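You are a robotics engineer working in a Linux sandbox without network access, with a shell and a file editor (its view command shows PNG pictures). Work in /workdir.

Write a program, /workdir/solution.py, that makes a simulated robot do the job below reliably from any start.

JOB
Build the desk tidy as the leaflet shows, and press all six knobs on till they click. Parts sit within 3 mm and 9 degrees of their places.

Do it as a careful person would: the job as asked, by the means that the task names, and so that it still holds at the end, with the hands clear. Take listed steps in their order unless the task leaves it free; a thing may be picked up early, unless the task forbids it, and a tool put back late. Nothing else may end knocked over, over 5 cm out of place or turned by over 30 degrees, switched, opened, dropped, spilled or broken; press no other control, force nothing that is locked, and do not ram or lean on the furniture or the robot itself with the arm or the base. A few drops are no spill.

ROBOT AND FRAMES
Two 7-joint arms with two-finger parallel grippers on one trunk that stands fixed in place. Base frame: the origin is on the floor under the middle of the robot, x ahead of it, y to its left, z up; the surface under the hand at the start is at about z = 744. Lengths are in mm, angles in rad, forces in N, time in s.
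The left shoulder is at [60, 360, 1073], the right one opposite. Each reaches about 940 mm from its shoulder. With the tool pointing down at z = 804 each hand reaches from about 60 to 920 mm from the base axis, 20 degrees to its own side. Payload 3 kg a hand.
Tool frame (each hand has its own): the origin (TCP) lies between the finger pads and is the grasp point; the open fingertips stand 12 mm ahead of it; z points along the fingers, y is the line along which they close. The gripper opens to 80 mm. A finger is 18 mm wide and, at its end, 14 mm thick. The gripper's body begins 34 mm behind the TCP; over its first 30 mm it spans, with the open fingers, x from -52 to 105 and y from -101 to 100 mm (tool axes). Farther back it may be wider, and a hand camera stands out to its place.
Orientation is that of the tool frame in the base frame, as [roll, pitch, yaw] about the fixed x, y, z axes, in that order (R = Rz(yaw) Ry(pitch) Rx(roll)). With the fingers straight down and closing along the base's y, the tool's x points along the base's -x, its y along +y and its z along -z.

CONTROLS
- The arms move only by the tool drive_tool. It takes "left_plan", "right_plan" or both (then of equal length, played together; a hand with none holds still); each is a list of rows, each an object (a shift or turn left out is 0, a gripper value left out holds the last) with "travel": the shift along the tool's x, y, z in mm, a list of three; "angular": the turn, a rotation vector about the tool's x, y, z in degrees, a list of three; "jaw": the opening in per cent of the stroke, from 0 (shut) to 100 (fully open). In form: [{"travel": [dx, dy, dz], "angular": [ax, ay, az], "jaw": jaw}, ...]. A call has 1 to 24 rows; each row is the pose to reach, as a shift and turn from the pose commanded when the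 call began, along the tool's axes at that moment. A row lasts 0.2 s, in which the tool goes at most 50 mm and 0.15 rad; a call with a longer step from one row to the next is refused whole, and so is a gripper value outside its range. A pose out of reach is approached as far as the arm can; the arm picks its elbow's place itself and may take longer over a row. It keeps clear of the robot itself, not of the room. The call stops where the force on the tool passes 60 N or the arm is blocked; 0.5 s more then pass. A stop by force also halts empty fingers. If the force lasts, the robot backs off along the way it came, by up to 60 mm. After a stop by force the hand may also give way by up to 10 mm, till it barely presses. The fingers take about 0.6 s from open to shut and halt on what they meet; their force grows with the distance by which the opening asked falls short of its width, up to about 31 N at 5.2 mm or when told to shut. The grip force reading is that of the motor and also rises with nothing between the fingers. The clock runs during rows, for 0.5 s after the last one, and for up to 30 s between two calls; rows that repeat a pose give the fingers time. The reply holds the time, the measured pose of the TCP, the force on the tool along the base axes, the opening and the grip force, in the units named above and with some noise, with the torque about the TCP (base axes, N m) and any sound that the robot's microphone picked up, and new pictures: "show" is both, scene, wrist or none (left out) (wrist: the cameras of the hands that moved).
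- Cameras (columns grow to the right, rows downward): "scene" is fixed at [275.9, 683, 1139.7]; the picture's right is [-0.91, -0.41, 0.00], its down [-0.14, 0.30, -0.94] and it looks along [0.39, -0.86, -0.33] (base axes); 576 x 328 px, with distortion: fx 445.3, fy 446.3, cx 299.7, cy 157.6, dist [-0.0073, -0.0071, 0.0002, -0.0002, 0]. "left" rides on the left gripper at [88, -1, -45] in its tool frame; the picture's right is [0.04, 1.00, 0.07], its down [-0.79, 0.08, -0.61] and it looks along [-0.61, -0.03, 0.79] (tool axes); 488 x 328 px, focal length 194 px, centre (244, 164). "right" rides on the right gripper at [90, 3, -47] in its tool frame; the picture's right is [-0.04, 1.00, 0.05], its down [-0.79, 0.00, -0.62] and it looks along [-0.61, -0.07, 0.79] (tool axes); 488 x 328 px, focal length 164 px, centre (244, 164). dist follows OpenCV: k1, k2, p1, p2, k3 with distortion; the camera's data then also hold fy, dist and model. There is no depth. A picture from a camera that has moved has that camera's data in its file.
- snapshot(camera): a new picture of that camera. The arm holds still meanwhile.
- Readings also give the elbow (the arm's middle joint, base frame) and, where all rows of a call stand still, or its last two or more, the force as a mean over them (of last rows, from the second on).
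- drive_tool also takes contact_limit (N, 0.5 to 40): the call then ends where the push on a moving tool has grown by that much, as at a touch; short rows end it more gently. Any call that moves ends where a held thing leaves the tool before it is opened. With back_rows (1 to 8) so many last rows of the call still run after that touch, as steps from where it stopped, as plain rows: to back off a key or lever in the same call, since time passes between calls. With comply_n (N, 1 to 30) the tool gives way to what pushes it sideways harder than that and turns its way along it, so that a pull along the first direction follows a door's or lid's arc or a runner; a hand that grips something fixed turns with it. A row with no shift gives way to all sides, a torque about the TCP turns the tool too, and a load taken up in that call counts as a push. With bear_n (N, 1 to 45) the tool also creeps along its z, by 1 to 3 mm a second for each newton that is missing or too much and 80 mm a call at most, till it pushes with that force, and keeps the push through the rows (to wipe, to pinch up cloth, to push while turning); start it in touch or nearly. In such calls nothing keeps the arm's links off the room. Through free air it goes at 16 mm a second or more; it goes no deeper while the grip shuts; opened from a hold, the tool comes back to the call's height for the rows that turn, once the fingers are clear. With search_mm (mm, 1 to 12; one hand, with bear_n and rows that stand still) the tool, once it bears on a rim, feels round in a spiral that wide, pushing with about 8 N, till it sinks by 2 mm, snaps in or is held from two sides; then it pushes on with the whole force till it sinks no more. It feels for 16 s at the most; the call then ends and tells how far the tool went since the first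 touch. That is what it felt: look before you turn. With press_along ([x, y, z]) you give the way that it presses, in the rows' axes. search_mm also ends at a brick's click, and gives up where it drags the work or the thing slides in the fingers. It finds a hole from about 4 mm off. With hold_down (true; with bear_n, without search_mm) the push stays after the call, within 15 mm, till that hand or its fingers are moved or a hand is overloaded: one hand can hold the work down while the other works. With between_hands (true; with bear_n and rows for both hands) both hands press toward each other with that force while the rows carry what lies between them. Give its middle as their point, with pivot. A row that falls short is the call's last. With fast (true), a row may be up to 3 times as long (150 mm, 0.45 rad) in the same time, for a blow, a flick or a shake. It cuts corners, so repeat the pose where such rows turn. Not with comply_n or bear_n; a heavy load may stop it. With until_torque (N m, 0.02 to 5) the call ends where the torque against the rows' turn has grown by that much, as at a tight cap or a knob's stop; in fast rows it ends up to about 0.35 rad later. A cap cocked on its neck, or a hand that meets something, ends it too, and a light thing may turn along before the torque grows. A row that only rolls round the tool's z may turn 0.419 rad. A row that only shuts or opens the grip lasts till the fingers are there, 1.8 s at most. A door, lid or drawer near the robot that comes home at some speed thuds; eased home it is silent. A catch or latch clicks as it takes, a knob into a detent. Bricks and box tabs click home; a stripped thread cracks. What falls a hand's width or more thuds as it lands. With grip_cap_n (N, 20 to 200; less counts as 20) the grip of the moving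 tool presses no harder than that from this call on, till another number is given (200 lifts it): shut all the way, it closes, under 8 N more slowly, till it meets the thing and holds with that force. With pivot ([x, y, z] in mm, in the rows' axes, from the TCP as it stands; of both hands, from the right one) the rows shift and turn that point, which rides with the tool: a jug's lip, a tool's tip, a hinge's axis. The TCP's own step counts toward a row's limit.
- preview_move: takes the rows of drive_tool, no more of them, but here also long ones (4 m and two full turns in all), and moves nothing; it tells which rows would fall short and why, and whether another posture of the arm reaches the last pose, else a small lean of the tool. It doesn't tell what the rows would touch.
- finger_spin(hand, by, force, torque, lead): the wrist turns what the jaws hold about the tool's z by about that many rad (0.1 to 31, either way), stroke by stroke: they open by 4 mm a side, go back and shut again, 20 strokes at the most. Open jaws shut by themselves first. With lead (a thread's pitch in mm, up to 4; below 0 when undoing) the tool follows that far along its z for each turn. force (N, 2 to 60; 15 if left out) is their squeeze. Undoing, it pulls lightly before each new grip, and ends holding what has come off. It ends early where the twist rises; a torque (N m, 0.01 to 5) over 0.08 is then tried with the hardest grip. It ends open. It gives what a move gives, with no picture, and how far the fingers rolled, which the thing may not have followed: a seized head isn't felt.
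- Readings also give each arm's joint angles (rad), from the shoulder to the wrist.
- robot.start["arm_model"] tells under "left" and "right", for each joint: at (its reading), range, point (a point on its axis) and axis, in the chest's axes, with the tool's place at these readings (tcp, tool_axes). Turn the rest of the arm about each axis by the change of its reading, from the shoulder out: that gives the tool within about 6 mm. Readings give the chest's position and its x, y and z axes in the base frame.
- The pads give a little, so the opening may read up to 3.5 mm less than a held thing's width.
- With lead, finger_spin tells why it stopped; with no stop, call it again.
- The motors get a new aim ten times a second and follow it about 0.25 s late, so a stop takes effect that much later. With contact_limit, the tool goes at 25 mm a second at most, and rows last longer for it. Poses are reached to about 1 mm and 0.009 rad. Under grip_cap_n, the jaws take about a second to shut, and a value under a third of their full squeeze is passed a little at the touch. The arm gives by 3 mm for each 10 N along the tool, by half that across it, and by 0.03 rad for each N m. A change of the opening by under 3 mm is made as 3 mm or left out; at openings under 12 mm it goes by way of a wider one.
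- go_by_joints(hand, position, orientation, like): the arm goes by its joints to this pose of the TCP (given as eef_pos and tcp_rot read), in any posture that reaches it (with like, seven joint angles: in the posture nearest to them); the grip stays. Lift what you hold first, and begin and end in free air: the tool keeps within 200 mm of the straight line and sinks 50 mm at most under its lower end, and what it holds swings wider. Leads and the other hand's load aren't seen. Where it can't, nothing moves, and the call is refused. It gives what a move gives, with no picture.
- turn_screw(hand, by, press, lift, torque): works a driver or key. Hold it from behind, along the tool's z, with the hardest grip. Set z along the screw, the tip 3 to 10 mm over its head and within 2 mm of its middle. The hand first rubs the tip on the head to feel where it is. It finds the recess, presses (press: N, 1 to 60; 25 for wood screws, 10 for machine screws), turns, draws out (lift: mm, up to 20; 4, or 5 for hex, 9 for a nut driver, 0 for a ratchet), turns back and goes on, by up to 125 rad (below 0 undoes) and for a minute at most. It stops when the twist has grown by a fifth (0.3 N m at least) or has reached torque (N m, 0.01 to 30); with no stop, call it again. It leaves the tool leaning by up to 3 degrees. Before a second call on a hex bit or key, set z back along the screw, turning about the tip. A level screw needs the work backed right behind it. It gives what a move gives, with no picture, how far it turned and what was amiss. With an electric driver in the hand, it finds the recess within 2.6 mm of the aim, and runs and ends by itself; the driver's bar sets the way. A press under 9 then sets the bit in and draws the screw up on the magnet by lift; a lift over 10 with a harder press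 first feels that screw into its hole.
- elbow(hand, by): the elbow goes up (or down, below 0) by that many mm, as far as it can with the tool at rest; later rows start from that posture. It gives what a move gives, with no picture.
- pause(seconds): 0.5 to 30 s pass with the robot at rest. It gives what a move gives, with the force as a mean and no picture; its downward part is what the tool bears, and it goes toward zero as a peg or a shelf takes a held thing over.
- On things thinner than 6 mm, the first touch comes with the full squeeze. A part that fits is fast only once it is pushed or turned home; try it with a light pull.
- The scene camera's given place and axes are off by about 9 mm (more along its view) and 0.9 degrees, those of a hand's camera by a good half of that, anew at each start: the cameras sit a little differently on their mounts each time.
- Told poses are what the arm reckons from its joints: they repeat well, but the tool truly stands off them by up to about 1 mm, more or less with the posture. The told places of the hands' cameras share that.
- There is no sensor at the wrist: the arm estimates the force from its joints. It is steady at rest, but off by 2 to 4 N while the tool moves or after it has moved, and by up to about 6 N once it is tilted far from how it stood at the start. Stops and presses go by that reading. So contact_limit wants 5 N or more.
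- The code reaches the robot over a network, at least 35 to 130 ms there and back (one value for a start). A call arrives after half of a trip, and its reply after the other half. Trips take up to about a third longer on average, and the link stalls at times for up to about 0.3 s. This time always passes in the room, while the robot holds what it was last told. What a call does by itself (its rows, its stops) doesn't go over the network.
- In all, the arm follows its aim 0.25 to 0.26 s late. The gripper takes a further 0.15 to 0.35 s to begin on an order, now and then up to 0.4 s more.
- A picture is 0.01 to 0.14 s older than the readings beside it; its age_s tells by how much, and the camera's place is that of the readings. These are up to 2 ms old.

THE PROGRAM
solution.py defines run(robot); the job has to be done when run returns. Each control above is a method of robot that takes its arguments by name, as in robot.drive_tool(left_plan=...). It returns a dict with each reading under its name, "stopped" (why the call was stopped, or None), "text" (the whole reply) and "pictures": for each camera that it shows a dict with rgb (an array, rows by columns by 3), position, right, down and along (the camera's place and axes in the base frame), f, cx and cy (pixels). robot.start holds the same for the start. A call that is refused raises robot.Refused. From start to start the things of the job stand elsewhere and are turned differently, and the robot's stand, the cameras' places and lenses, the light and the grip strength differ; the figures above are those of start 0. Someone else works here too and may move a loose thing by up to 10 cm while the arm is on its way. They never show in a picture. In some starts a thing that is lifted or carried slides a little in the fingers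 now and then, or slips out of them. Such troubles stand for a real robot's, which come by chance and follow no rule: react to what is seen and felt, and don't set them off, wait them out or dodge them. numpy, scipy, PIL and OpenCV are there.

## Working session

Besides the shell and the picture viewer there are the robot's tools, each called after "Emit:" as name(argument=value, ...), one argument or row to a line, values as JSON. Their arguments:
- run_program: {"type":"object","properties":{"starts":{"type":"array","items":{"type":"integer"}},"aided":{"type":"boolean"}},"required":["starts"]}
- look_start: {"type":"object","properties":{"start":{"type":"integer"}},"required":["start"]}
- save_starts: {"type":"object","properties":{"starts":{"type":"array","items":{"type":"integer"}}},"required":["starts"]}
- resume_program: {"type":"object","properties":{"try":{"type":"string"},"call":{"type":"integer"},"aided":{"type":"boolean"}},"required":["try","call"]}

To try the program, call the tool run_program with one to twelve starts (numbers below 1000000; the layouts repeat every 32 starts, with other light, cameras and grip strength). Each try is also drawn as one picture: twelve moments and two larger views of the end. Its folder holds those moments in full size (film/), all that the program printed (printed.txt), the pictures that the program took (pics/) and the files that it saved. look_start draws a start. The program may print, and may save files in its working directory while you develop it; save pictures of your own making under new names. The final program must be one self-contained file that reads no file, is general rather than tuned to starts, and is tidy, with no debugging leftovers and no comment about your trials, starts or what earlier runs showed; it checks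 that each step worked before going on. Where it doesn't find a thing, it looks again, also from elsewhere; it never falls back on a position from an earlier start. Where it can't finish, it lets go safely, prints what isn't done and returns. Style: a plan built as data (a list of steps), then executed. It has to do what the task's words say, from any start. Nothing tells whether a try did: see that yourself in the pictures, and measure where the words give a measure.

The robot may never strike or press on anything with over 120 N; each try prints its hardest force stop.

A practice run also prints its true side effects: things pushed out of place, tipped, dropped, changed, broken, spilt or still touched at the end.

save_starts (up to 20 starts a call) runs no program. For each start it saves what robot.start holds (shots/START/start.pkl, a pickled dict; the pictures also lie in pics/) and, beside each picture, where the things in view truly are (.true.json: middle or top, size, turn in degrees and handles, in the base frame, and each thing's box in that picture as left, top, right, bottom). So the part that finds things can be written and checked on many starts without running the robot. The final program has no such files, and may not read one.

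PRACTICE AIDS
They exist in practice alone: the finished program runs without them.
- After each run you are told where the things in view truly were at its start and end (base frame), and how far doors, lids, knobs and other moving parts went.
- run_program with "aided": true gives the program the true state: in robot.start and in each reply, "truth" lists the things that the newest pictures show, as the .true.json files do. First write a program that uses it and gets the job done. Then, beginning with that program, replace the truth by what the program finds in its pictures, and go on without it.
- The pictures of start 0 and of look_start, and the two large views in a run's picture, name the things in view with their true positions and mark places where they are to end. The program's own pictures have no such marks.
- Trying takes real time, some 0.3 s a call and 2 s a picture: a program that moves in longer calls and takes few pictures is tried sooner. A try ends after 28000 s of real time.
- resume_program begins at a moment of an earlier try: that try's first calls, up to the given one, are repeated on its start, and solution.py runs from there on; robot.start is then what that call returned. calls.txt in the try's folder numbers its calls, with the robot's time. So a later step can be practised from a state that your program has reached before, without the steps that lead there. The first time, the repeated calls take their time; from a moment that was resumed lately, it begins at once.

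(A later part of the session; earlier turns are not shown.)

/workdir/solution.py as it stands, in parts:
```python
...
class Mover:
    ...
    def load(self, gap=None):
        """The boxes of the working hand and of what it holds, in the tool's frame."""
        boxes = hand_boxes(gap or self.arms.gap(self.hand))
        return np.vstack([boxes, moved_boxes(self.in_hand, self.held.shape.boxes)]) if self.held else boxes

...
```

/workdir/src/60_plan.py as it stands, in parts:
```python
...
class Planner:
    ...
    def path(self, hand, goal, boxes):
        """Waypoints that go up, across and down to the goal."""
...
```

Emit:
run_program(
  starts=[1025,1026,1027,1028,1029,1030,1031,1032,1033,1036,1037,1040],
)

```text
start 1025: the program ran to its end; ended at 992 s after 581 calls; force stops 0; side effects: none; picture: runs/035_start1025/film.png
truly, at the start (base frame, mm): grooved post middle [439.0, 46.0, 782.0], turned 79.0 degrees; grooved post middle [465.0, 269.0, 791.0], turned -8.0 degrees; grooved post middle [667.0, 286.0, 791.0], turned -120.0 degrees; grooved post middle [564.0, -299.0, 791.0], turned 102.0 degrees; grooved post middle [438.0, -178.0, 755.0], turned 113.0 degrees; grooved post middle [743.0, -256.0, 791.0], turned -101.0 degrees; teal tidy panel middle [550.0, 169.0, 793.0], turned 96.0 degrees; teal tidy panel middle [587.0, -186.0, 793.0], turned -84.0 degrees; yellow tidy panel middle [606.0, 175.0, 792.0], turned -84.0 degrees; yellow tidy panel middle [662.0, 181.0, 792.0], turned -84.0 degrees; orange tidy panel middle [531.0, -192.0, 786.0], turned -84.0 degrees; purple divider middle [643.0, -180.0, 785.0], turned -84.0 degrees; pink tidy panel middle [494.0, 163.0, 778.0], turned -84.0 degrees; pink tidy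 panel middle [699.0, -174.0, 778.0], turned 96.0 degrees; raspberry knob middle [435.0, 1.0, 752.0], turned 54.0 degrees; raspberry knob middle [415.0, 113.0, 752.0], turned 55.0 degrees
truly, at the end (base frame, mm): grooved post middle [683.0, -63.0, 803.0], turned 96.0 degrees; grooved post middle [604.0, 61.0, 803.0], turned -85.0 degrees; grooved post middle [670.0, 68.0, 803.0], turned -175.0 degrees; grooved post middle [611.0, -4.0, 803.0], turned 96.0 degrees; grooved post middle [617.0, -70.0, 803.0], turned -86.0 degrees; grooved post middle [677.0, 3.0, 803.0], turned -175.0 degrees; teal tidy panel middle [674.0, 35.0, 801.0], turned 96.0 degrees; teal tidy panel middle [680.0, -31.0, 801.0], turned -84.0 degrees; yellow tidy panel middle [638.0, 65.0, 800.0], turned 6.0 degrees; yellow tidy panel middle [651.0, -67.0, 800.0], turned 6.0 degrees; orange tidy panel middle [644.0, 0.0, 794.0], turned 6.0 degrees; purple divider middle [647.0, -33.0, 785.0], turned -85.0 degrees; pink tidy panel middle [607.0, 29.0, 787.0], turned -84.0 degrees; pink tidy panel middle [614.0, -37.0, 787.0], turned 96.0 degrees; raspberry knob middle [683.0, -63.0, 848.0], turned 168.0 degrees; raspberry knob middle [617.0, -69.0, 848.0], turned -151.0 degrees
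back right post: the post part slipped out of the fingers
back right post: the post part slipped out of the fingers
purple divider: it has slid in the fingers
The desk tidy is built and all six knobs have clicked.

start 1026: the program ran to its end; ended at 1077 s after 678 calls; force stops 0; side effects: none; picture: runs/035_start1026/film.png
truly, at the start (base frame, mm): grooved post middle [698.0, 498.0, 776.0], turned 53.0 degrees; grooved post middle [501.0, 371.0, 776.0], turned 50.0 degrees; grooved post middle [815.0, 372.0, 776.0], turned 147.0 degrees; grooved post middle [573.0, -170.0, 786.0], turned -156.0 degrees; grooved post middle [709.0, -195.0, 776.0], turned -162.0 degrees; grooved post middle [861.0, 183.0, 749.0], turned 100.0 degrees; teal tidy panel middle [632.0, 312.0, 788.0], turned -85.0 degrees; teal tidy panel middle [719.0, -46.0, 788.0], turned -85.0 degrees; yellow tidy panel middle [689.0, 317.0, 787.0], turned 95.0 degrees; yellow tidy panel middle [776.0, -42.0, 787.0], turned 95.0 degrees; orange tidy panel middle [575.0, 308.0, 781.0], turned 95.0 degrees; purple divider middle [747.0, 322.0, 780.0], turned 95.0 degrees; pink tidy panel middle [662.0, -51.0, 773.0], turned 95.0 degrees; pink tidy panel middle [604.0, -56.0, 773.0], turned -85.0 degrees; raspberry knob middle [509.0, 203.0, 746.0], turned 30.0 degrees; raspberry knob middle [573.0, -44.0, 756.0], turned 56.0 degrees
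truly, at the end (base frame, mm): grooved post middle [691.0, 133.0, 798.0], turned 5.0 degrees; grooved post middle [697.0, 66.0, 798.0], turned 95.0 degrees; grooved post middle [758.0, 139.0, 798.0], turned 95.0 degrees; grooved post middle [686.0, 200.0, 798.0], turned -175.0 degrees; grooved post middle [763.0, 72.0, 798.0], turned 95.0 degrees; grooved post middle [753.0, 206.0, 798.0], turned 95.0 degrees; teal tidy panel middle [756.0, 173.0, 796.0], turned -86.0 degrees; teal tidy panel middle [761.0, 105.0, 796.0], turned -85.0 degrees; yellow tidy panel middle [719.0, 203.0, 795.0], turned 5.0 degrees; yellow tidy panel middle [730.0, 70.0, 795.0], turned 5.0 degrees; orange tidy panel middle [724.0, 136.0, 790.0], turned -175.0 degrees; purple divider middle [727.0, 102.0, 780.0], turned 95.0 degrees; pink tidy panel middle [694.0, 99.0, 782.0], turned 95.0 degrees; pink tidy panel middle [688.0, 166.0, 782.0], turned -86.0 degrees; raspberry knob middle [763.0, 72.0, 845.0], turned 107.0 degrees; raspberry knob middle [758.0, 139.0, 845.0], turned -116.0 degrees
back middle knob: the knob part is not where it was
The desk tidy is built and all six knobs have clicked.

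start 1027: the program ran to its end; ended at 897 s after 526 calls; force stops 0; side effects: none; picture: runs/035_start1027/film.png
truly, at the start (base frame, mm): grooved post middle [493.0, 103.0, 781.0], turned 29.0 degrees; grooved post middle [665.0, 269.0, 771.0], turned -178.0 degrees; grooved post middle [774.0, 32.0, 771.0], turned -74.0 degrees; grooved post middle [560.0, -361.0, 781.0], turned 32.0 degrees; grooved post middle [426.0, -392.0, 771.0], turned 147.0 degrees; grooved post middle [632.0, -467.0, 743.0], turned 17.0 degrees; teal tidy panel middle [653.0, 103.0, 782.0], turned 77.0 degrees; teal tidy panel middle [518.0, -237.0, 782.0], turned 77.0 degrees; yellow tidy panel middle [463.0, -224.0, 781.0], turned 77.0 degrees; yellow tidy panel middle [542.0, 128.0, 781.0], turned -103.0 degrees; orange tidy panel middle [574.0, -249.0, 775.0], turned -103.0 degrees; purple divider middle [709.0, 91.0, 774.0], turned -103.0 degrees; pink tidy panel middle [630.0, -262.0, 768.0], turned 77.0 degrees; pink tidy panel middle [597.0, 116.0, 768.0], turned -103.0 degrees; raspberry knob middle [446.0, -93.0, 751.0], turned -135.0 degrees; raspberry knob middle [561.0, 238.0, 751.0], turned -135.0 degrees
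truly, at the end (base frame, mm): grooved post middle [650.0, -149.0, 792.0], turned -14.0 degrees; grooved post middle [600.0, -70.0, 792.0], turned 160.0 degrees; grooved post middle [665.0, -85.0, 792.0], turned -103.0 degrees; grooved post middle [680.0, -20.0, 792.0], turned -11.0 degrees; grooved post middle [615.0, -5.0, 792.0], turned 77.0 degrees; grooved post middle [585.0, -135.0, 792.0], turned -103.0 degrees; teal tidy panel middle [658.0, -117.0, 791.0], turned 77.0 degrees; teal tidy panel middle [673.0, -52.0, 791.0], turned 77.0 degrees; yellow tidy panel middle [618.0, -142.0, 790.0], turned -12.0 degrees; yellow tidy panel middle [647.0, -12.0, 790.0], turned -13.0 degrees; orange tidy panel middle [633.0, -78.0, 784.0], turned 168.0 degrees; purple divider middle [625.0, -110.0, 774.0], turned -103.0 degrees; pink tidy panel middle [592.0, -101.0, 776.0], turned 79.0 degrees; pink tidy panel middle [608.0, -38.0, 776.0], turned -102.0 degrees; raspberry knob middle [680.0, -19.0, 839.0], turned -87.0 degrees; raspberry knob middle [600.0, -69.0, 839.0], turned -134.0 degrees
The desk tidy is built and all six knobs have clicked.

start 1028: the program ran to its end; ended at 1057 s after 603 calls; force stops 0; side effects: none; picture: runs/035_start1028/film.png
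truly, at the start (base frame, mm): grooved post middle [536.0, 301.0, 791.0], turned 19.0 degrees; grooved post middle [481.0, 325.0, 791.0], turned 73.0 degrees; grooved post middle [715.0, -2.0, 757.0], turned 53.0 degrees; grooved post middle [359.0, -126.0, 781.0], turned -87.0 degrees; grooved post middle [503.0, -335.0, 781.0], turned -176.0 degrees; grooved post middle [601.0, -288.0, 791.0], turned 90.0 degrees; teal tidy panel middle [647.0, 177.0, 792.0], turned 83.0 degrees; teal tidy panel middle [543.0, -182.0, 792.0], turned 83.0 degrees; yellow tidy panel middle [531.0, 192.0, 791.0], turned 83.0 degrees; yellow tidy panel middle [427.0, -167.0, 791.0], turned -97.0 degrees; orange tidy panel middle [601.0, -189.0, 785.0], turned -97.0 degrees; purple divider middle [589.0, 185.0, 784.0], turned -97.0 degrees; pink tidy panel middle [485.0, -175.0, 777.0], turned -97.0 degrees; pink tidy panel middle [473.0, 199.0, 777.0], turned 83.0 degrees; raspberry knob middle [406.0, 31.0, 760.0], turned -15.0 degrees; raspberry knob middle [356.0, -206.0, 754.0], turned -95.0 degrees
truly, at the end (base frame, mm): grooved post middle [611.0, -72.0, 802.0], turned -100.0 degrees; grooved post middle [560.0, 71.0, 802.0], turned -8.0 degrees; grooved post middle [619.0, -5.0, 802.0], turned 83.0 degrees; grooved post middle [552.0, 4.0, 802.0], turned -97.0 degrees; grooved post middle [543.0, -64.0, 802.0], turned -97.0 degrees; grooved post middle [628.0, 62.0, 802.0], turned 83.0 degrees; teal tidy panel middle [615.0, -39.0, 801.0], turned 83.0 degrees; teal tidy panel middle [624.0, 28.0, 801.0], turned 83.0 degrees; yellow tidy panel middle [577.0, -68.0, 800.0], turned -7.0 degrees; yellow tidy panel middle [594.0, 66.0, 800.0], turned -7.0 degrees; orange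 tidy panel middle [586.0, 0.0, 794.0], turned 172.0 degrees; purple divider middle [581.0, -34.0, 784.0], turned -97.0 degrees; pink tidy panel middle [548.0, -29.0, 786.0], turned -97.0 degrees; pink tidy panel middle [556.0, 38.0, 786.0], turned 83.0 degrees; raspberry knob middle [611.0, -73.0, 850.0], turned 7.0 degrees; raspberry knob middle [561.0, 71.0, 850.0], turned -6.0 degrees
back middle post: it has slid in the fingers
back middle post: it has slid in the fingers
back right post: the post part slipped out of the fingers
The desk tidy is built and all six knobs have clicked.

start 1029: the program ran to its end; ended at 813 s after 521 calls; force stops 0; side effects: none; picture: runs/035_start1029/film.png
truly, at the start (base frame, mm): grooved post middle [562.0, -109.0, 793.0], turned 168.0 degrees; grooved post middle [706.0, 87.0, 793.0], turned -58.0 degrees; grooved post middle [794.0, 101.0, 783.0], turned 119.0 degrees; grooved post middle [448.0, -509.0, 793.0], turned 7.0 degrees; grooved post middle [402.0, -433.0, 783.0], turned -27.0 degrees; grooved post middle [713.0, -511.0, 783.0], turned 103.0 degrees; teal tidy panel middle [750.0, -52.0, 794.0], turned 77.0 degrees; teal tidy panel middle [546.0, -391.0, 794.0], turned 77.0 degrees; yellow tidy panel middle [576.0, -11.0, 793.0], turned -103.0 degrees; yellow tidy panel middle [604.0, -405.0, 793.0], turned 77.0 degrees; orange tidy panel middle [692.0, -39.0, 787.0], turned 77.0 degrees; purple divider middle [488.0, -377.0, 786.0], turned -103.0 degrees; pink tidy panel middle [662.0, -419.0, 779.0], turned 76.0 degrees; pink tidy panel middle [634.0, -25.0, 779.0], turned -103.0 degrees; raspberry knob middle [496.0, -33.0, 752.0], turned 38.0 degrees; raspberry knob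 middle [545.0, 17.0, 762.0], turned 146.0 degrees
truly, at the end (base frame, mm): grooved post middle [718.0, -167.0, 805.0], turned -17.0 degrees; grooved post middle [686.0, -303.0, 805.0], turned 77.0 degrees; grooved post middle [634.0, -218.0, 805.0], turned 166.0 degrees; grooved post middle [650.0, -151.0, 805.0], turned 77.0 degrees; grooved post middle [618.0, -286.0, 805.0], turned 78.0 degrees; grooved post middle [702.0, -234.0, 805.0], turned 75.0 degrees; teal tidy panel middle [694.0, -268.0, 803.0], turned 77.0 degrees; teal tidy panel middle [710.0, -200.0, 803.0], turned 77.0 degrees; yellow tidy panel middle [684.0, -159.0, 802.0], turned -12.0 degrees; yellow tidy panel middle [651.0, -294.0, 802.0], turned -14.0 degrees; orange tidy panel middle [669.0, -226.0, 796.0], turned -13.0 degrees; pink tidy panel middle [625.0, -251.0, 788.0], turned 76.0 degrees; pink tidy panel middle [643.0, -184.0, 788.0], turned -103.0 degrees; raspberry knob middle [618.0, -286.0, 853.0], turned -49.0 degrees; raspberry knob middle [634.0, -218.0, 853.0], turned 53.0 degrees; raspberry knob middle [702.0, -235.0, 853.0], turned -87.0 degrees
The desk tidy is built and all six knobs have clicked.

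start 1030: the program ran to its end; ended at 922 s after 589 calls; force stops 0; side effects: none; picture: runs/035_start1030/film.png
truly, at the start (base frame, mm): grooved post middle [501.0, -19.0, 782.0], turned -152.0 degrees; grooved post middle [516.0, 26.0, 782.0], turned 163.0 degrees; grooved post middle [735.0, 294.0, 782.0], turned 166.0 degrees; grooved post middle [563.0, -67.0, 782.0], turned -13.0 degrees; grooved post middle [719.0, -343.0, 772.0], turned 83.0 degrees; grooved post middle [752.0, -114.0, 782.0], turned 143.0 degrees; teal tidy panel middle [611.0, -182.0, 783.0], turned 94.0 degrees; teal tidy panel middle [585.0, 192.0, 783.0], turned 94.0 degrees; yellow tidy panel middle [525.0, 188.0, 782.0], turned -86.0 degrees; yellow tidy panel middle [670.0, -178.0, 782.0], turned 94.0 degrees; orange tidy panel middle [703.0, 201.0, 776.0], turned 94.0 degrees; purple divider middle [729.0, -174.0, 775.0], turned 94.0 degrees; pink tidy panel middle [552.0, -186.0, 769.0], turned 94.0 degrees; pink tidy panel middle [644.0, 196.0, 769.0], turned -86.0 degrees; raspberry knob middle [483.0, 87.0, 751.0], turned 158.0 degrees; raspberry knob middle [510.0, -234.0, 751.0], turned 47.0 degrees
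truly, at the end (base frame, mm): grooved post middle [648.0, -61.0, 794.0], turned -176.0 degrees; grooved post middle [717.0, -56.0, 794.0], turned 94.0 degrees; grooved post middle [643.0, 8.0, 794.0], turned -87.0 degrees; grooved post middle [707.0, 83.0, 794.0], turned -175.0 degrees; grooved post middle [638.0, 77.0, 794.0], turned 3.0 degrees; grooved post middle [712.0, 14.0, 794.0], turned 4.0 degrees; teal tidy panel middle [714.0, -21.0, 792.0], turned 94.0 degrees; teal tidy panel middle [710.0, 48.0, 792.0], turned 94.0 degrees; yellow tidy panel middle [673.0, 80.0, 791.0], turned 5.0 degrees; yellow tidy panel middle [683.0, -58.0, 791.0], turned 4.0 degrees; orange tidy panel middle [678.0, 11.0, 785.0], turned -176.0 degrees; purple divider middle [680.0, -24.0, 775.0], turned 94.0 degrees; pink tidy panel middle [641.0, 42.0, 777.0], turned 95.0 degrees; pink tidy panel middle [645.0, -27.0, 777.0], turned -86.0 degrees; raspberry knob middle [707.0, 82.0, 842.0], turned 103.0 degrees; raspberry knob middle [643.0, 9.0, 842.0], turned 55.0 degrees
right yellow side panel: it does not go in
orange middle panel: it has slid in the fingers
The desk tidy is built and all six knobs have clicked.

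start 1031: the program ran to its end; ended at 970 s after 560 calls; force stops 0; side effects: none; picture: runs/035_start1031/film.png
truly, at the start (base frame, mm): grooved post middle [718.0, 251.0, 779.0], turned 10.0 degrees; grooved post middle [566.0, 115.0, 779.0], turned -79.0 degrees; grooved post middle [896.0, 309.0, 742.0], turned 129.0 degrees; grooved post middle [553.0, -126.0, 769.0], turned 15.0 degrees; grooved post middle [587.0, -324.0, 769.0], turned -19.0 degrees; grooved post middle [832.0, -252.0, 779.0], turned 2.0 degrees; teal tidy panel middle [678.0, -165.0, 780.0], turned 92.0 degrees; teal tidy panel middle [734.0, -164.0, 780.0], turned 92.0 degrees; yellow tidy panel middle [622.0, -167.0, 779.0], turned -88.0 degrees; yellow tidy panel middle [789.0, -162.0, 779.0], turned 92.0 degrees; orange tidy panel middle [667.0, 187.0, 773.0], turned -88.0 degrees; purple divider middle [779.0, 191.0, 772.0], turned 92.0 degrees; pink tidy panel middle [723.0, 189.0, 766.0], turned 92.0 degrees; pink tidy panel middle [612.0, 186.0, 766.0], turned 92.0 degrees; raspberry knob middle [577.0, 17.0, 750.0], turned -14.0 degrees; raspberry knob middle [540.0, 297.0, 740.0], turned 45.0 degrees
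truly, at the end (base frame, mm): grooved post middle [777.0, 79.0, 790.0], turned 2.0 degrees; grooved post middle [715.0, 12.0, 790.0], turned -89.0 degrees; grooved post middle [782.0, -51.0, 790.0], turned -88.0 degrees; grooved post middle [716.0, -53.0, 790.0], turned 1.0 degrees; grooved post middle [713.0, 77.0, 790.0], turned 92.0 degrees; grooved post middle [779.0, 14.0, 790.0], turned 2.0 degrees; teal tidy panel middle [779.0, 47.0, 788.0], turned 92.0 degrees; teal tidy panel middle [781.0, -19.0, 788.0], turned 92.0 degrees; yellow tidy panel middle [746.0, 78.0, 787.0], turned 1.0 degrees; yellow tidy panel middle [750.0, -52.0, 787.0], turned 1.0 degrees; orange tidy panel middle [747.0, 13.0, 782.0], turned 1.0 degrees; purple divider middle [748.0, -19.0, 772.0], turned 92.0 degrees; pink tidy panel middle [716.0, -20.0, 774.0], turned 92.0 degrees; pink tidy panel middle [713.0, 45.0, 774.0], turned 92.0 degrees; raspberry knob middle [781.0, -51.0, 835.0], turned 133.0 degrees; raspberry knob middle [713.0, 77.0, 835.0], turned -99.0 degrees
orange middle panel: the orange part is not on its seat
The desk tidy is built and all six knobs have clicked.

start 1032: the program ran to its end; ended at 938 s after 552 calls; force stops 0; side effects: none; picture: runs/035_start1032/film.png
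truly, at the start (base frame, mm): grooved post middle [597.0, 352.0, 791.0], turned 175.0 degrees; grooved post middle [653.0, 365.0, 791.0], turned -99.0 degrees; grooved post middle [754.0, 354.0, 791.0], turned 25.0 degrees; grooved post middle [584.0, -240.0, 791.0], turned -119.0 degrees; grooved post middle [768.0, -299.0, 781.0], turned -148.0 degrees; grooved post middle [912.0, -111.0, 753.0], turned 85.0 degrees; teal tidy panel middle [677.0, -134.0, 792.0], turned -87.0 degrees; teal tidy panel middle [719.0, 241.0, 792.0], turned 93.0 degrees; yellow tidy panel middle [619.0, -137.0, 791.0], turned 93.0 degrees; yellow tidy panel middle [795.0, -128.0, 791.0], turned 93.0 degrees; orange tidy panel middle [660.0, 238.0, 786.0], turned 93.0 degrees; purple divider middle [736.0, -131.0, 785.0], turned -87.0 degrees; pink tidy panel middle [777.0, 244.0, 778.0], turned 93.0 degrees; pink tidy panel middle [601.0, 235.0, 778.0], turned 93.0 degrees; raspberry knob middle [530.0, 306.0, 750.0], turned 175.0 degrees; raspberry knob middle [545.0, -209.0, 750.0], turned -88.0 degrees
truly, at the end (base frame, mm): grooved post middle [714.0, 55.0, 803.0], turned -87.0 degrees; grooved post middle [779.0, 126.0, 803.0], turned 3.0 degrees; grooved post middle [782.0, 58.0, 803.0], turned -87.0 degrees; grooved post middle [717.0, -14.0, 803.0], turned -178.0 degrees; grooved post middle [785.0, -11.0, 803.0], turned 93.0 degrees; grooved post middle [711.0, 123.0, 803.0], turned -177.0 degrees; teal tidy panel middle [780.0, 91.0, 801.0], turned -86.0 degrees; teal tidy panel middle [784.0, 23.0, 801.0], turned 93.0 degrees; yellow tidy panel middle [745.0, 125.0, 800.0], turned 3.0 degrees; yellow tidy panel middle [751.0, -13.0, 800.0], turned 2.0 degrees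; orange tidy panel middle [748.0, 56.0, 794.0], turned -177.0 degrees; pink tidy panel middle [716.0, 21.0, 787.0], turned 93.0 degrees; pink tidy panel middle [713.0, 89.0, 787.0], turned 93.0 degrees; raspberry knob middle [717.0, -14.0, 851.0], turned 4.0 degrees; raspberry knob middle [711.0, 123.0, 851.0], turned 23.0 degrees; raspberry knob middle [786.0, -11.0, 851.0], turned -47.0 degrees
front left post: the post part had to be drawn into the open
The desk tidy is built and all six knobs have clicked.

start 1033: the program ran to its end; ended at 938 s after 563 calls; force stops 0; side effects: none; picture: runs/035_start1033/film.png
truly, at the start (base frame, mm): grooved post middle [448.0, 82.0, 782.0], turned 96.0 degrees; grooved post middle [533.0, 166.0, 792.0], turned 82.0 degrees; grooved post middle [625.0, 405.0, 792.0], turned 42.0 degrees; grooved post middle [480.0, 9.0, 782.0], turned -73.0 degrees; grooved post middle [716.0, -155.0, 792.0], turned 148.0 degrees; grooved post middle [764.0, 208.0, 768.0], turned -173.0 degrees; teal tidy panel middle [596.0, 282.0, 793.0], turned -75.0 degrees; teal tidy panel middle [651.0, 296.0, 793.0], turned -75.0 degrees; yellow tidy panel middle [631.0, -79.0, 792.0], turned -75.0 degrees; yellow tidy panel middle [741.0, -51.0, 792.0], turned 105.0 degrees; orange tidy panel middle [541.0, 268.0, 786.0], turned 105.0 degrees; purple divider middle [486.0, 253.0, 786.0], turned -75.0 degrees; pink tidy panel middle [576.0, -94.0, 779.0], turned 105.0 degrees; pink tidy panel middle [686.0, -65.0, 779.0], turned 105.0 degrees; raspberry knob middle [403.0, 256.0, 753.0], turned -162.0 degrees; raspberry knob middle [557.0, 403.0, 762.0], turned -164.0 degrees
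truly, at the end (base frame, mm): grooved post middle [644.0, 41.0, 803.0], turned 105.0 degrees; grooved post middle [692.0, 121.0, 803.0], turned 105.0 degrees; grooved post middle [675.0, 185.0, 803.0], turned 16.0 degrees; grooved post middle [628.0, 104.0, 803.0], turned -75.0 degrees; grooved post middle [708.0, 58.0, 803.0], turned 104.0 degrees; grooved post middle [611.0, 169.0, 803.0], turned -167.0 degrees; teal tidy panel middle [683.0, 152.0, 802.0], turned -76.0 degrees; teal tidy panel middle [700.0, 89.0, 802.0], turned -75.0 degrees; yellow tidy panel middle [644.0, 176.0, 801.0], turned 14.0 degrees; yellow tidy panel middle [677.0, 50.0, 801.0], turned 15.0 degrees; orange tidy panel middle [661.0, 113.0, 795.0], turned 14.0 degrees; purple divider middle [668.0, 81.0, 786.0], turned -75.0 degrees; pink tidy panel middle [619.0, 137.0, 787.0], turned 105.0 degrees; pink tidy panel middle [636.0, 73.0, 787.0], turned 105.0 degrees; raspberry knob middle [645.0, 41.0, 849.0], turned -175.0 degrees; raspberry knob middle [675.0, 185.0, 849.0], turned -179.0 degrees
orange middle panel: it has slid in the fingers
orange middle panel: it has slid in the fingers
The desk tidy is built and all six knobs have clicked.

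start 1036: the program ran to its end; ended at 952 s after 568 calls; force stops 0; side effects: none; picture: runs/035_start1036/film.png
truly, at the start (base frame, mm): grooved post middle [546.0, 30.0, 780.0], turned -120.0 degrees; grooved post middle [587.0, 312.0, 741.0], turned 25.0 degrees; grooved post middle [857.0, -27.0, 741.0], turned -91.0 degrees; grooved post middle [529.0, -40.0, 780.0], turned -89.0 degrees; grooved post middle [579.0, -399.0, 780.0], turned 161.0 degrees; grooved post middle [900.0, -336.0, 741.0], turned -3.0 degrees; teal tidy panel middle [749.0, 128.0, 781.0], turned 94.0 degrees; teal tidy panel middle [775.0, -248.0, 781.0], turned 94.0 degrees; yellow tidy panel middle [571.0, 116.0, 780.0], turned -86.0 degrees; yellow tidy panel middle [597.0, -260.0, 780.0], turned -86.0 degrees; orange tidy panel middle [631.0, 120.0, 774.0], turned -86.0 degrees; purple divider middle [715.0, -252.0, 773.0], turned -86.0 degrees; pink tidy panel middle [656.0, -256.0, 766.0], turned 94.0 degrees; pink tidy panel middle [690.0, 124.0, 766.0], turned 94.0 degrees; raspberry knob middle [542.0, 82.0, 749.0], turned 61.0 degrees; raspberry knob middle [607.0, -187.0, 749.0], turned 105.0 degrees
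truly, at the end (base frame, mm): grooved post middle [757.0, -59.0, 792.0], turned -176.0 degrees; grooved post middle [683.0, 5.0, 792.0], turned 94.0 degrees; grooved post middle [688.0, -64.0, 792.0], turned 94.0 degrees; grooved post middle [762.0, -129.0, 792.0], turned -92.0 degrees; grooved post middle [692.0, -133.0, 792.0], turned 95.0 degrees; grooved post middle [752.0, 9.0, 792.0], turned -176.0 degrees; teal tidy panel middle [760.0, -94.0, 790.0], turned 96.0 degrees; teal tidy panel middle [755.0, -25.0, 790.0], turned 94.0 degrees; yellow tidy panel middle [717.0, 7.0, 789.0], turned 4.0 degrees; yellow tidy panel middle [727.0, -131.0, 789.0], turned 4.0 degrees; orange tidy panel middle [723.0, -62.0, 783.0], turned -176.0 degrees; purple divider middle [725.0, -96.0, 773.0], turned -87.0 degrees; pink tidy panel middle [685.0, -30.0, 775.0], turned 94.0 degrees; pink tidy panel middle [690.0, -99.0, 775.0], turned 93.0 degrees; raspberry knob middle [688.0, -64.0, 840.0], turned 168.0 degrees; raspberry knob middle [752.0, 10.0, 840.0], turned -180.0 degrees
right pink front panel: it has slid in the fingers
The desk tidy is built and all six knobs have clicked.

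start 1037: the program ran to its end; ended at 907 s after 579 calls; force stops 0; side effects: none; picture: runs/035_start1037/film.png
truly, at the start (base frame, mm): grooved post middle [474.0, 290.0, 797.0], turned 118.0 degrees; grooved post middle [440.0, 157.0, 787.0], turned 99.0 degrees; grooved post middle [788.0, 276.0, 760.0], turned 91.0 degrees; grooved post middle [505.0, -146.0, 797.0], turned 10.0 degrees; grooved post middle [510.0, -201.0, 797.0], turned -116.0 degrees; grooved post middle [710.0, -283.0, 787.0], turned -38.0 degrees; teal tidy panel middle [567.0, 214.0, 798.0], turned -85.0 degrees; teal tidy panel middle [653.0, -139.0, 798.0], turned 95.0 degrees; yellow tidy panel middle [511.0, 210.0, 797.0], turned 95.0 degrees; yellow tidy panel middle [710.0, -134.0, 797.0], turned 95.0 degrees; orange tidy panel middle [680.0, 224.0, 791.0], turned 95.0 degrees; purple divider middle [540.0, -148.0, 791.0], turned 95.0 degrees; pink tidy panel middle [597.0, -144.0, 784.0], turned 95.0 degrees; pink tidy panel middle [624.0, 219.0, 784.0], turned -85.0 degrees; raspberry knob middle [458.0, 357.0, 757.0], turned -19.0 degrees; raspberry knob middle [485.0, 69.0, 767.0], turned 153.0 degrees
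truly, at the end (base frame, mm): grooved post middle [620.0, 104.0, 808.0], turned 94.0 degrees; grooved post middle [625.0, 38.0, 808.0], turned 95.0 degrees; grooved post middle [691.0, 44.0, 808.0], turned -175.0 degrees; grooved post middle [686.0, 110.0, 808.0], turned 5.0 degrees; grooved post middle [631.0, -28.0, 808.0], turned 95.0 degrees; grooved post middle [697.0, -22.0, 808.0], turned -85.0 degrees; teal tidy panel middle [688.0, 77.0, 807.0], turned -86.0 degrees; yellow tidy panel middle [653.0, 108.0, 806.0], turned 5.0 degrees; yellow tidy panel middle [664.0, -24.0, 806.0], turned 5.0 degrees; orange tidy panel middle [658.0, 41.0, 800.0], turned -175.0 degrees; purple divider middle [661.0, 9.0, 790.0], turned 95.0 degrees; raspberry knob middle [620.0, 105.0, 854.0], turned -48.0 degrees; raspberry knob middle [685.0, 110.0, 854.0], turned 94.0 degrees; raspberry knob middle [625.0, 39.0, 854.0], turned -37.0 degrees; raspberry knob middle [691.0, 44.0, 854.0], turned 21.0 degrees; raspberry knob middle [630.0, -27.0, 854.0], turned 129.0 degrees
The desk tidy is built and all six knobs have clicked.

start 1040: the program ran to its end; ended at 842 s after 523 calls; force stops 0; side effects: none; picture: runs/035_start1040/film.png
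truly, at the start (base frame, mm): grooved post middle [571.0, 207.0, 785.0], turned -67.0 degrees; grooved post middle [493.0, 75.0, 795.0], turned -40.0 degrees; grooved post middle [727.0, 23.0, 795.0], turned 179.0 degrees; grooved post middle [506.0, -484.0, 785.0], turned 83.0 degrees; grooved post middle [511.0, -133.0, 795.0], turned -174.0 degrees; grooved post middle [675.0, -510.0, 785.0], turned -15.0 degrees; teal tidy panel middle [694.0, 11.0, 796.0], turned 84.0 degrees; teal tidy panel middle [528.0, 29.0, 796.0], turned 84.0 degrees; yellow tidy panel middle [638.0, 17.0, 795.0], turned 84.0 degrees; yellow tidy panel middle [491.0, -321.0, 795.0], turned -96.0 degrees; orange tidy panel middle [583.0, 23.0, 790.0], turned 84.0 degrees; purple divider middle [656.0, -338.0, 789.0], turned -96.0 degrees; pink tidy panel middle [601.0, -332.0, 782.0], turned -96.0 degrees; pink tidy panel middle [546.0, -326.0, 782.0], turned -96.0 degrees; raspberry knob middle [422.0, -174.0, 756.0], turned -13.0 degrees; raspberry knob middle [555.0, -204.0, 766.0], turned -159.0 degrees
truly, at the end (base frame, mm): grooved post middle [613.0, -92.0, 806.0], turned -96.0 degrees; grooved post middle [606.0, -157.0, 806.0], turned -99.0 degrees; grooved post middle [671.0, -163.0, 806.0], turned 177.0 degrees; grooved post middle [599.0, -221.0, 806.0], turned 88.0 degrees; grooved post middle [677.0, -99.0, 806.0], turned 174.0 degrees; grooved post middle [664.0, -228.0, 806.0], turned -96.0 degrees; teal tidy panel middle [668.0, -195.0, 805.0], turned 84.0 degrees; teal tidy panel middle [674.0, -132.0, 805.0], turned 84.0 degrees; yellow tidy panel middle [632.0, -224.0, 804.0], turned -8.0 degrees; yellow tidy panel middle [646.0, -95.0, 804.0], turned -6.0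 degrees; orange tidy panel middle [639.0, -160.0, 798.0], turned -6.0 degrees; purple divider middle [635.0, -193.0, 789.0], turned -96.0 degrees; pink tidy panel middle [603.0, -188.0, 791.0], turned -96.0 degrees; pink tidy panel middle [610.0, -125.0, 791.0], turned -96.0 degrees; raspberry knob middle [606.0, -157.0, 851.0], turned -17.0 degrees; raspberry knob middle [671.0, -163.0, 851.0], turned -174.0 degrees
The desk tidy is built and all six knobs have clicked.
```

```bash
cd /workdir; python -c "
import cv2
i=cv2.imread('runs/035_start1037/film.png'); print(i.shape)"; ls runs/035_start1037/film; ls runs/035_start1037/pics | tail -4
```

```text
(1000, 1280, 3)
00_0s.png
01_36s.png
02_62s.png
03_122s.png
04_153s.png
05_219s.png
06_278s.png
07_385s.png
08_478s.png
09_662s.png
10_779s.png
11_907s.png
596_left.json
596_left.png
601_left.json
601_left.png
```

View /workdir/runs/035_start1037/film.png

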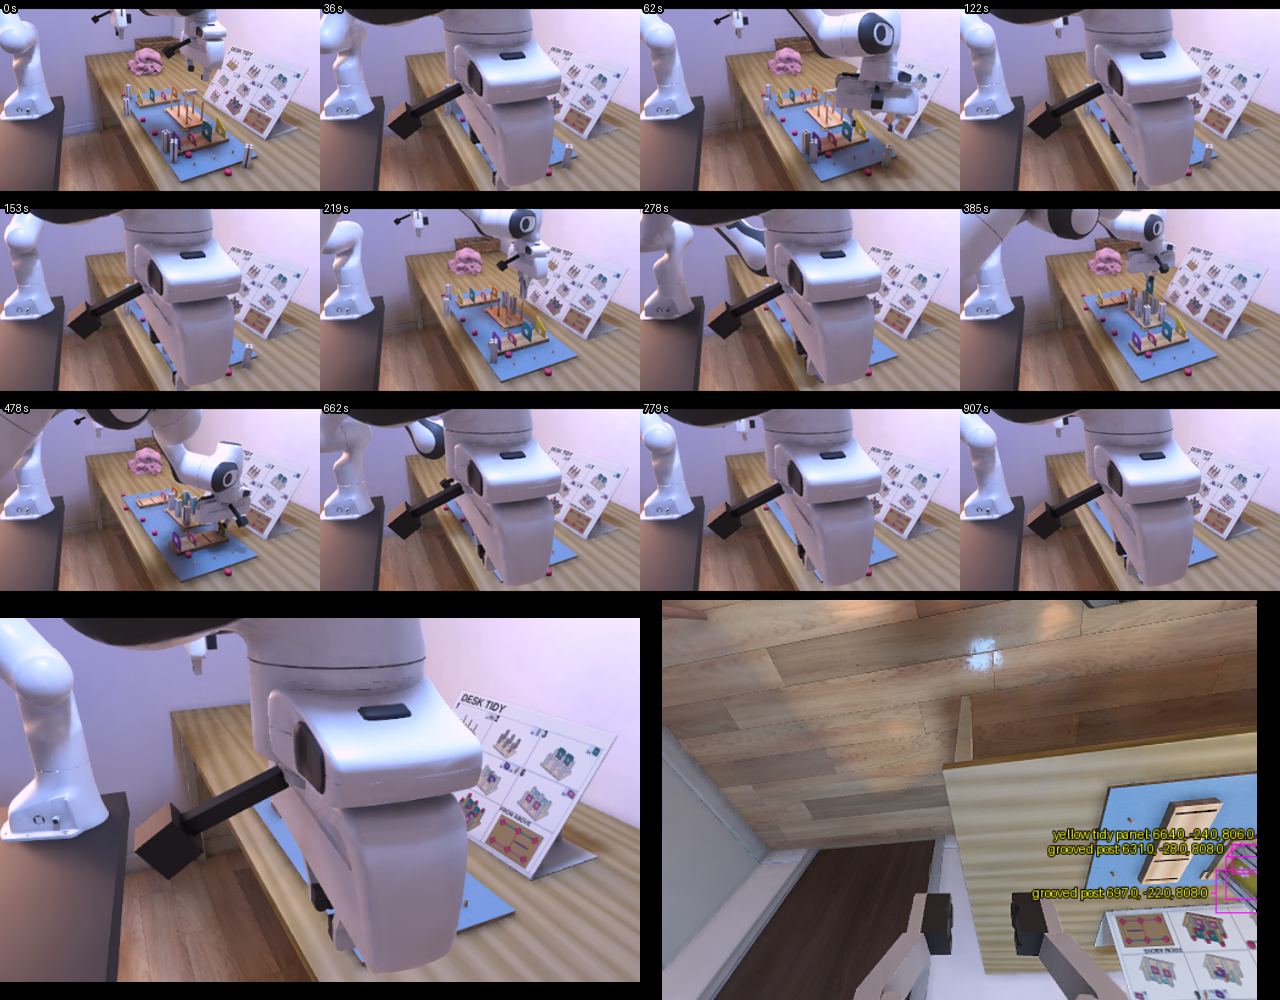

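```bash
cd /workdir && python - <<'E'
import glob,cv2,numpy as np,os
L=[]
for d in sorted(glob.glob('runs/035_*')):
    F=sorted(glob.glob(d+'/pics/*.png'),key=lambda f:int(os.path.basename(f).split('_')[0]))
    i=cv2.rotate(cv2.imread(F[-1]),cv2.ROTATE_180)[30:328,60:430]; i=cv2.resize(i,None,fx=1.15,fy=1.15,interpolation=cv2.INTER_CUBIC)
    cv2.putText(i,d[-4:],(4,18),0,.6,(0,255,255),2); L.append(i)
cv2.imwrite('v/a.png',np.vstack([np.hstack(L[k:k+3]) for k in range(0,12,3)]))
E
```

```text
(no output)
```

View /workdir/v/a.png

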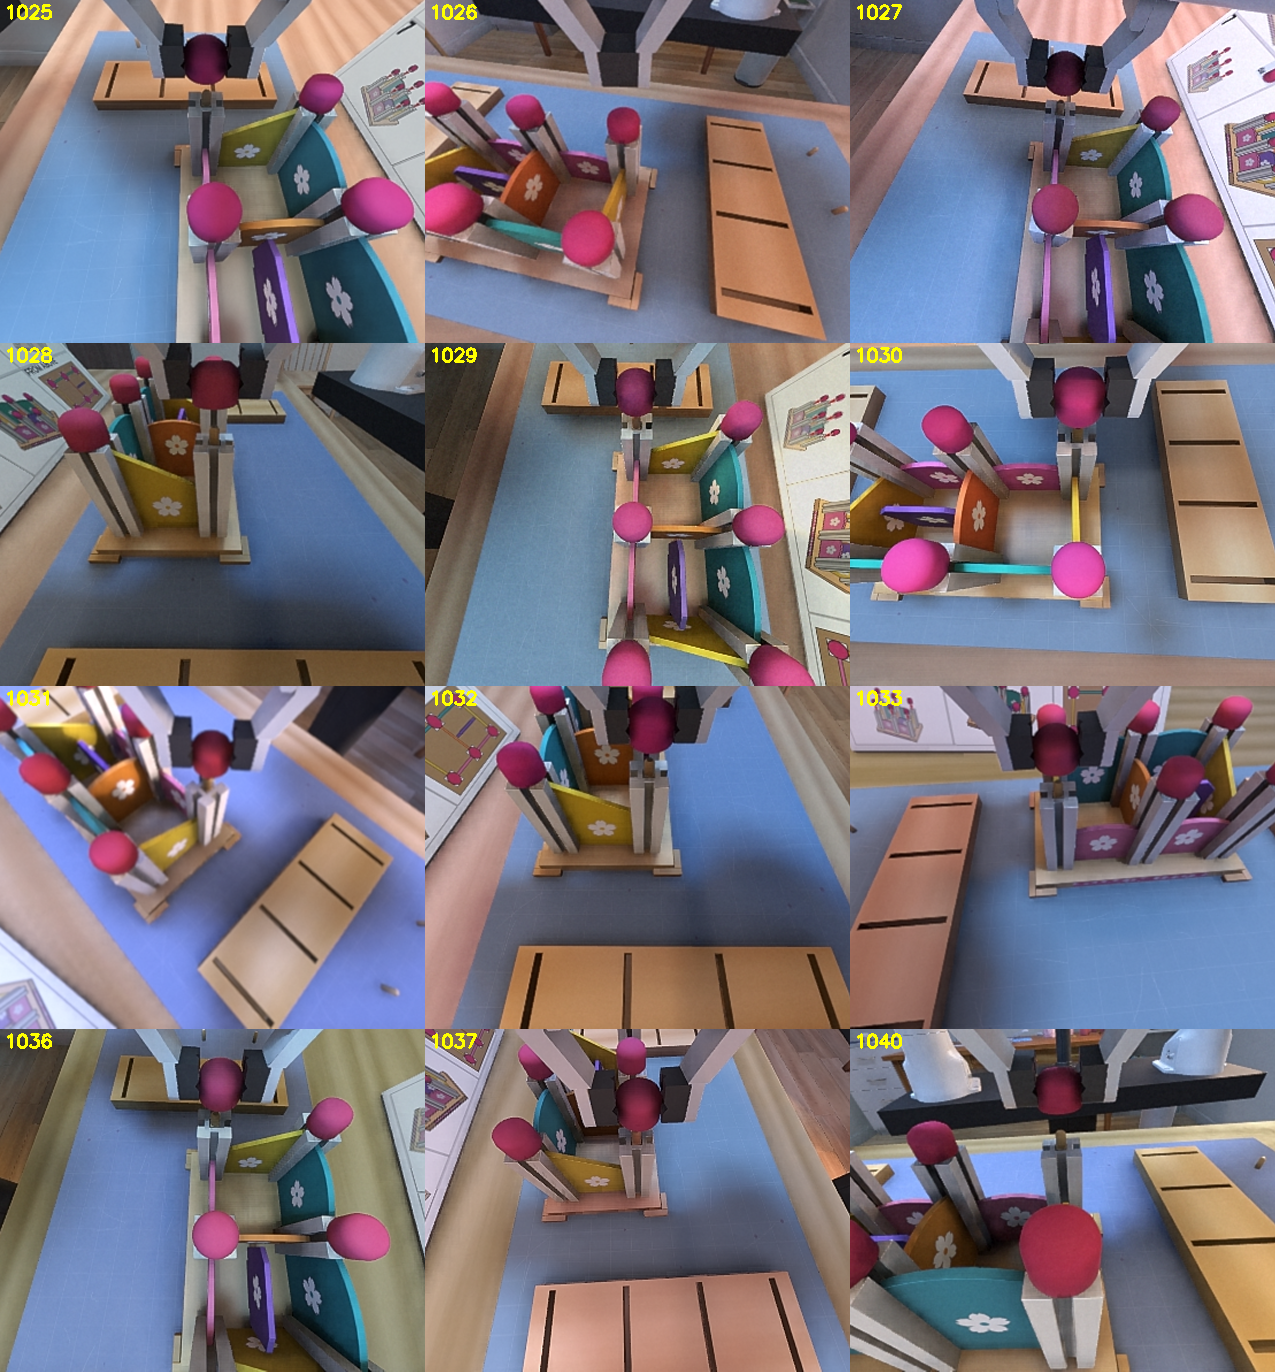

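```bash
cd /workdir && python - <<'E'
import glob,cv2,numpy as np,os,json
L=[]
for d,c in (('runs/035_start1032',(748,56,800)),('runs/035_start1037',(658,41,800))):
    F=sorted(glob.glob(d+'/pics/*.png'),key=lambda f:int(os.path.basename(f).split('_')[0]))[-22:-1]
    def off(f):
        j=json.load(open(f[:-4]+'.json')); r=np.array(c)-j['position']; n=np.linalg.norm(r); return np.arccos(r@j['along']/n)+n/300
    for f in sorted(F,key=off)[:3]:
        i=cv2.rotate(cv2.imread(f),cv2.ROTATE_180); cv2.putText(i,d[-4:]+' '+os.path.basename(f),(4,18),0,.6,(0,255,255),2); L.append(i)
cv2.imwrite('v/a.png',np.vstack([np.hstack(L[k:k+3]) for k in (0,3)]))
E
cmp solution.py solution_035.py && cmp solution.py runs/035_start1040/solution.py && echo same
```

```text
same
```

View /workdir/v/a.png

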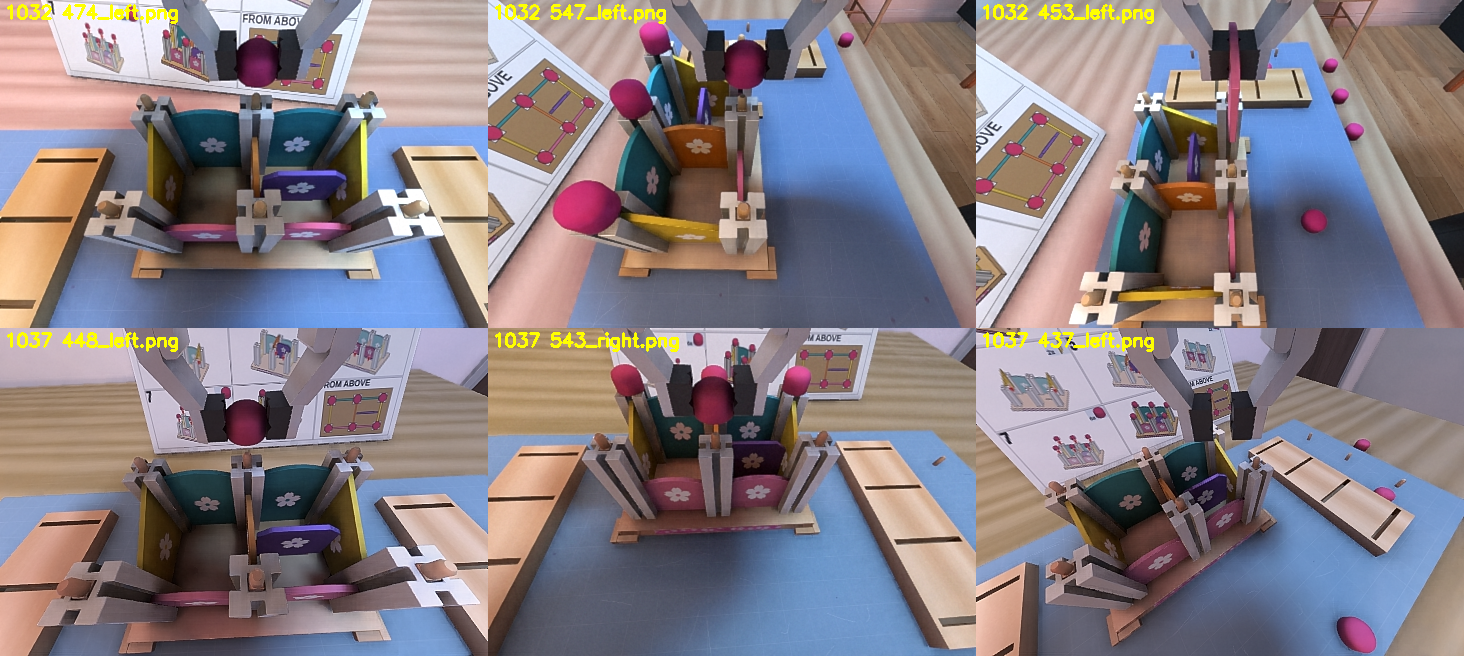

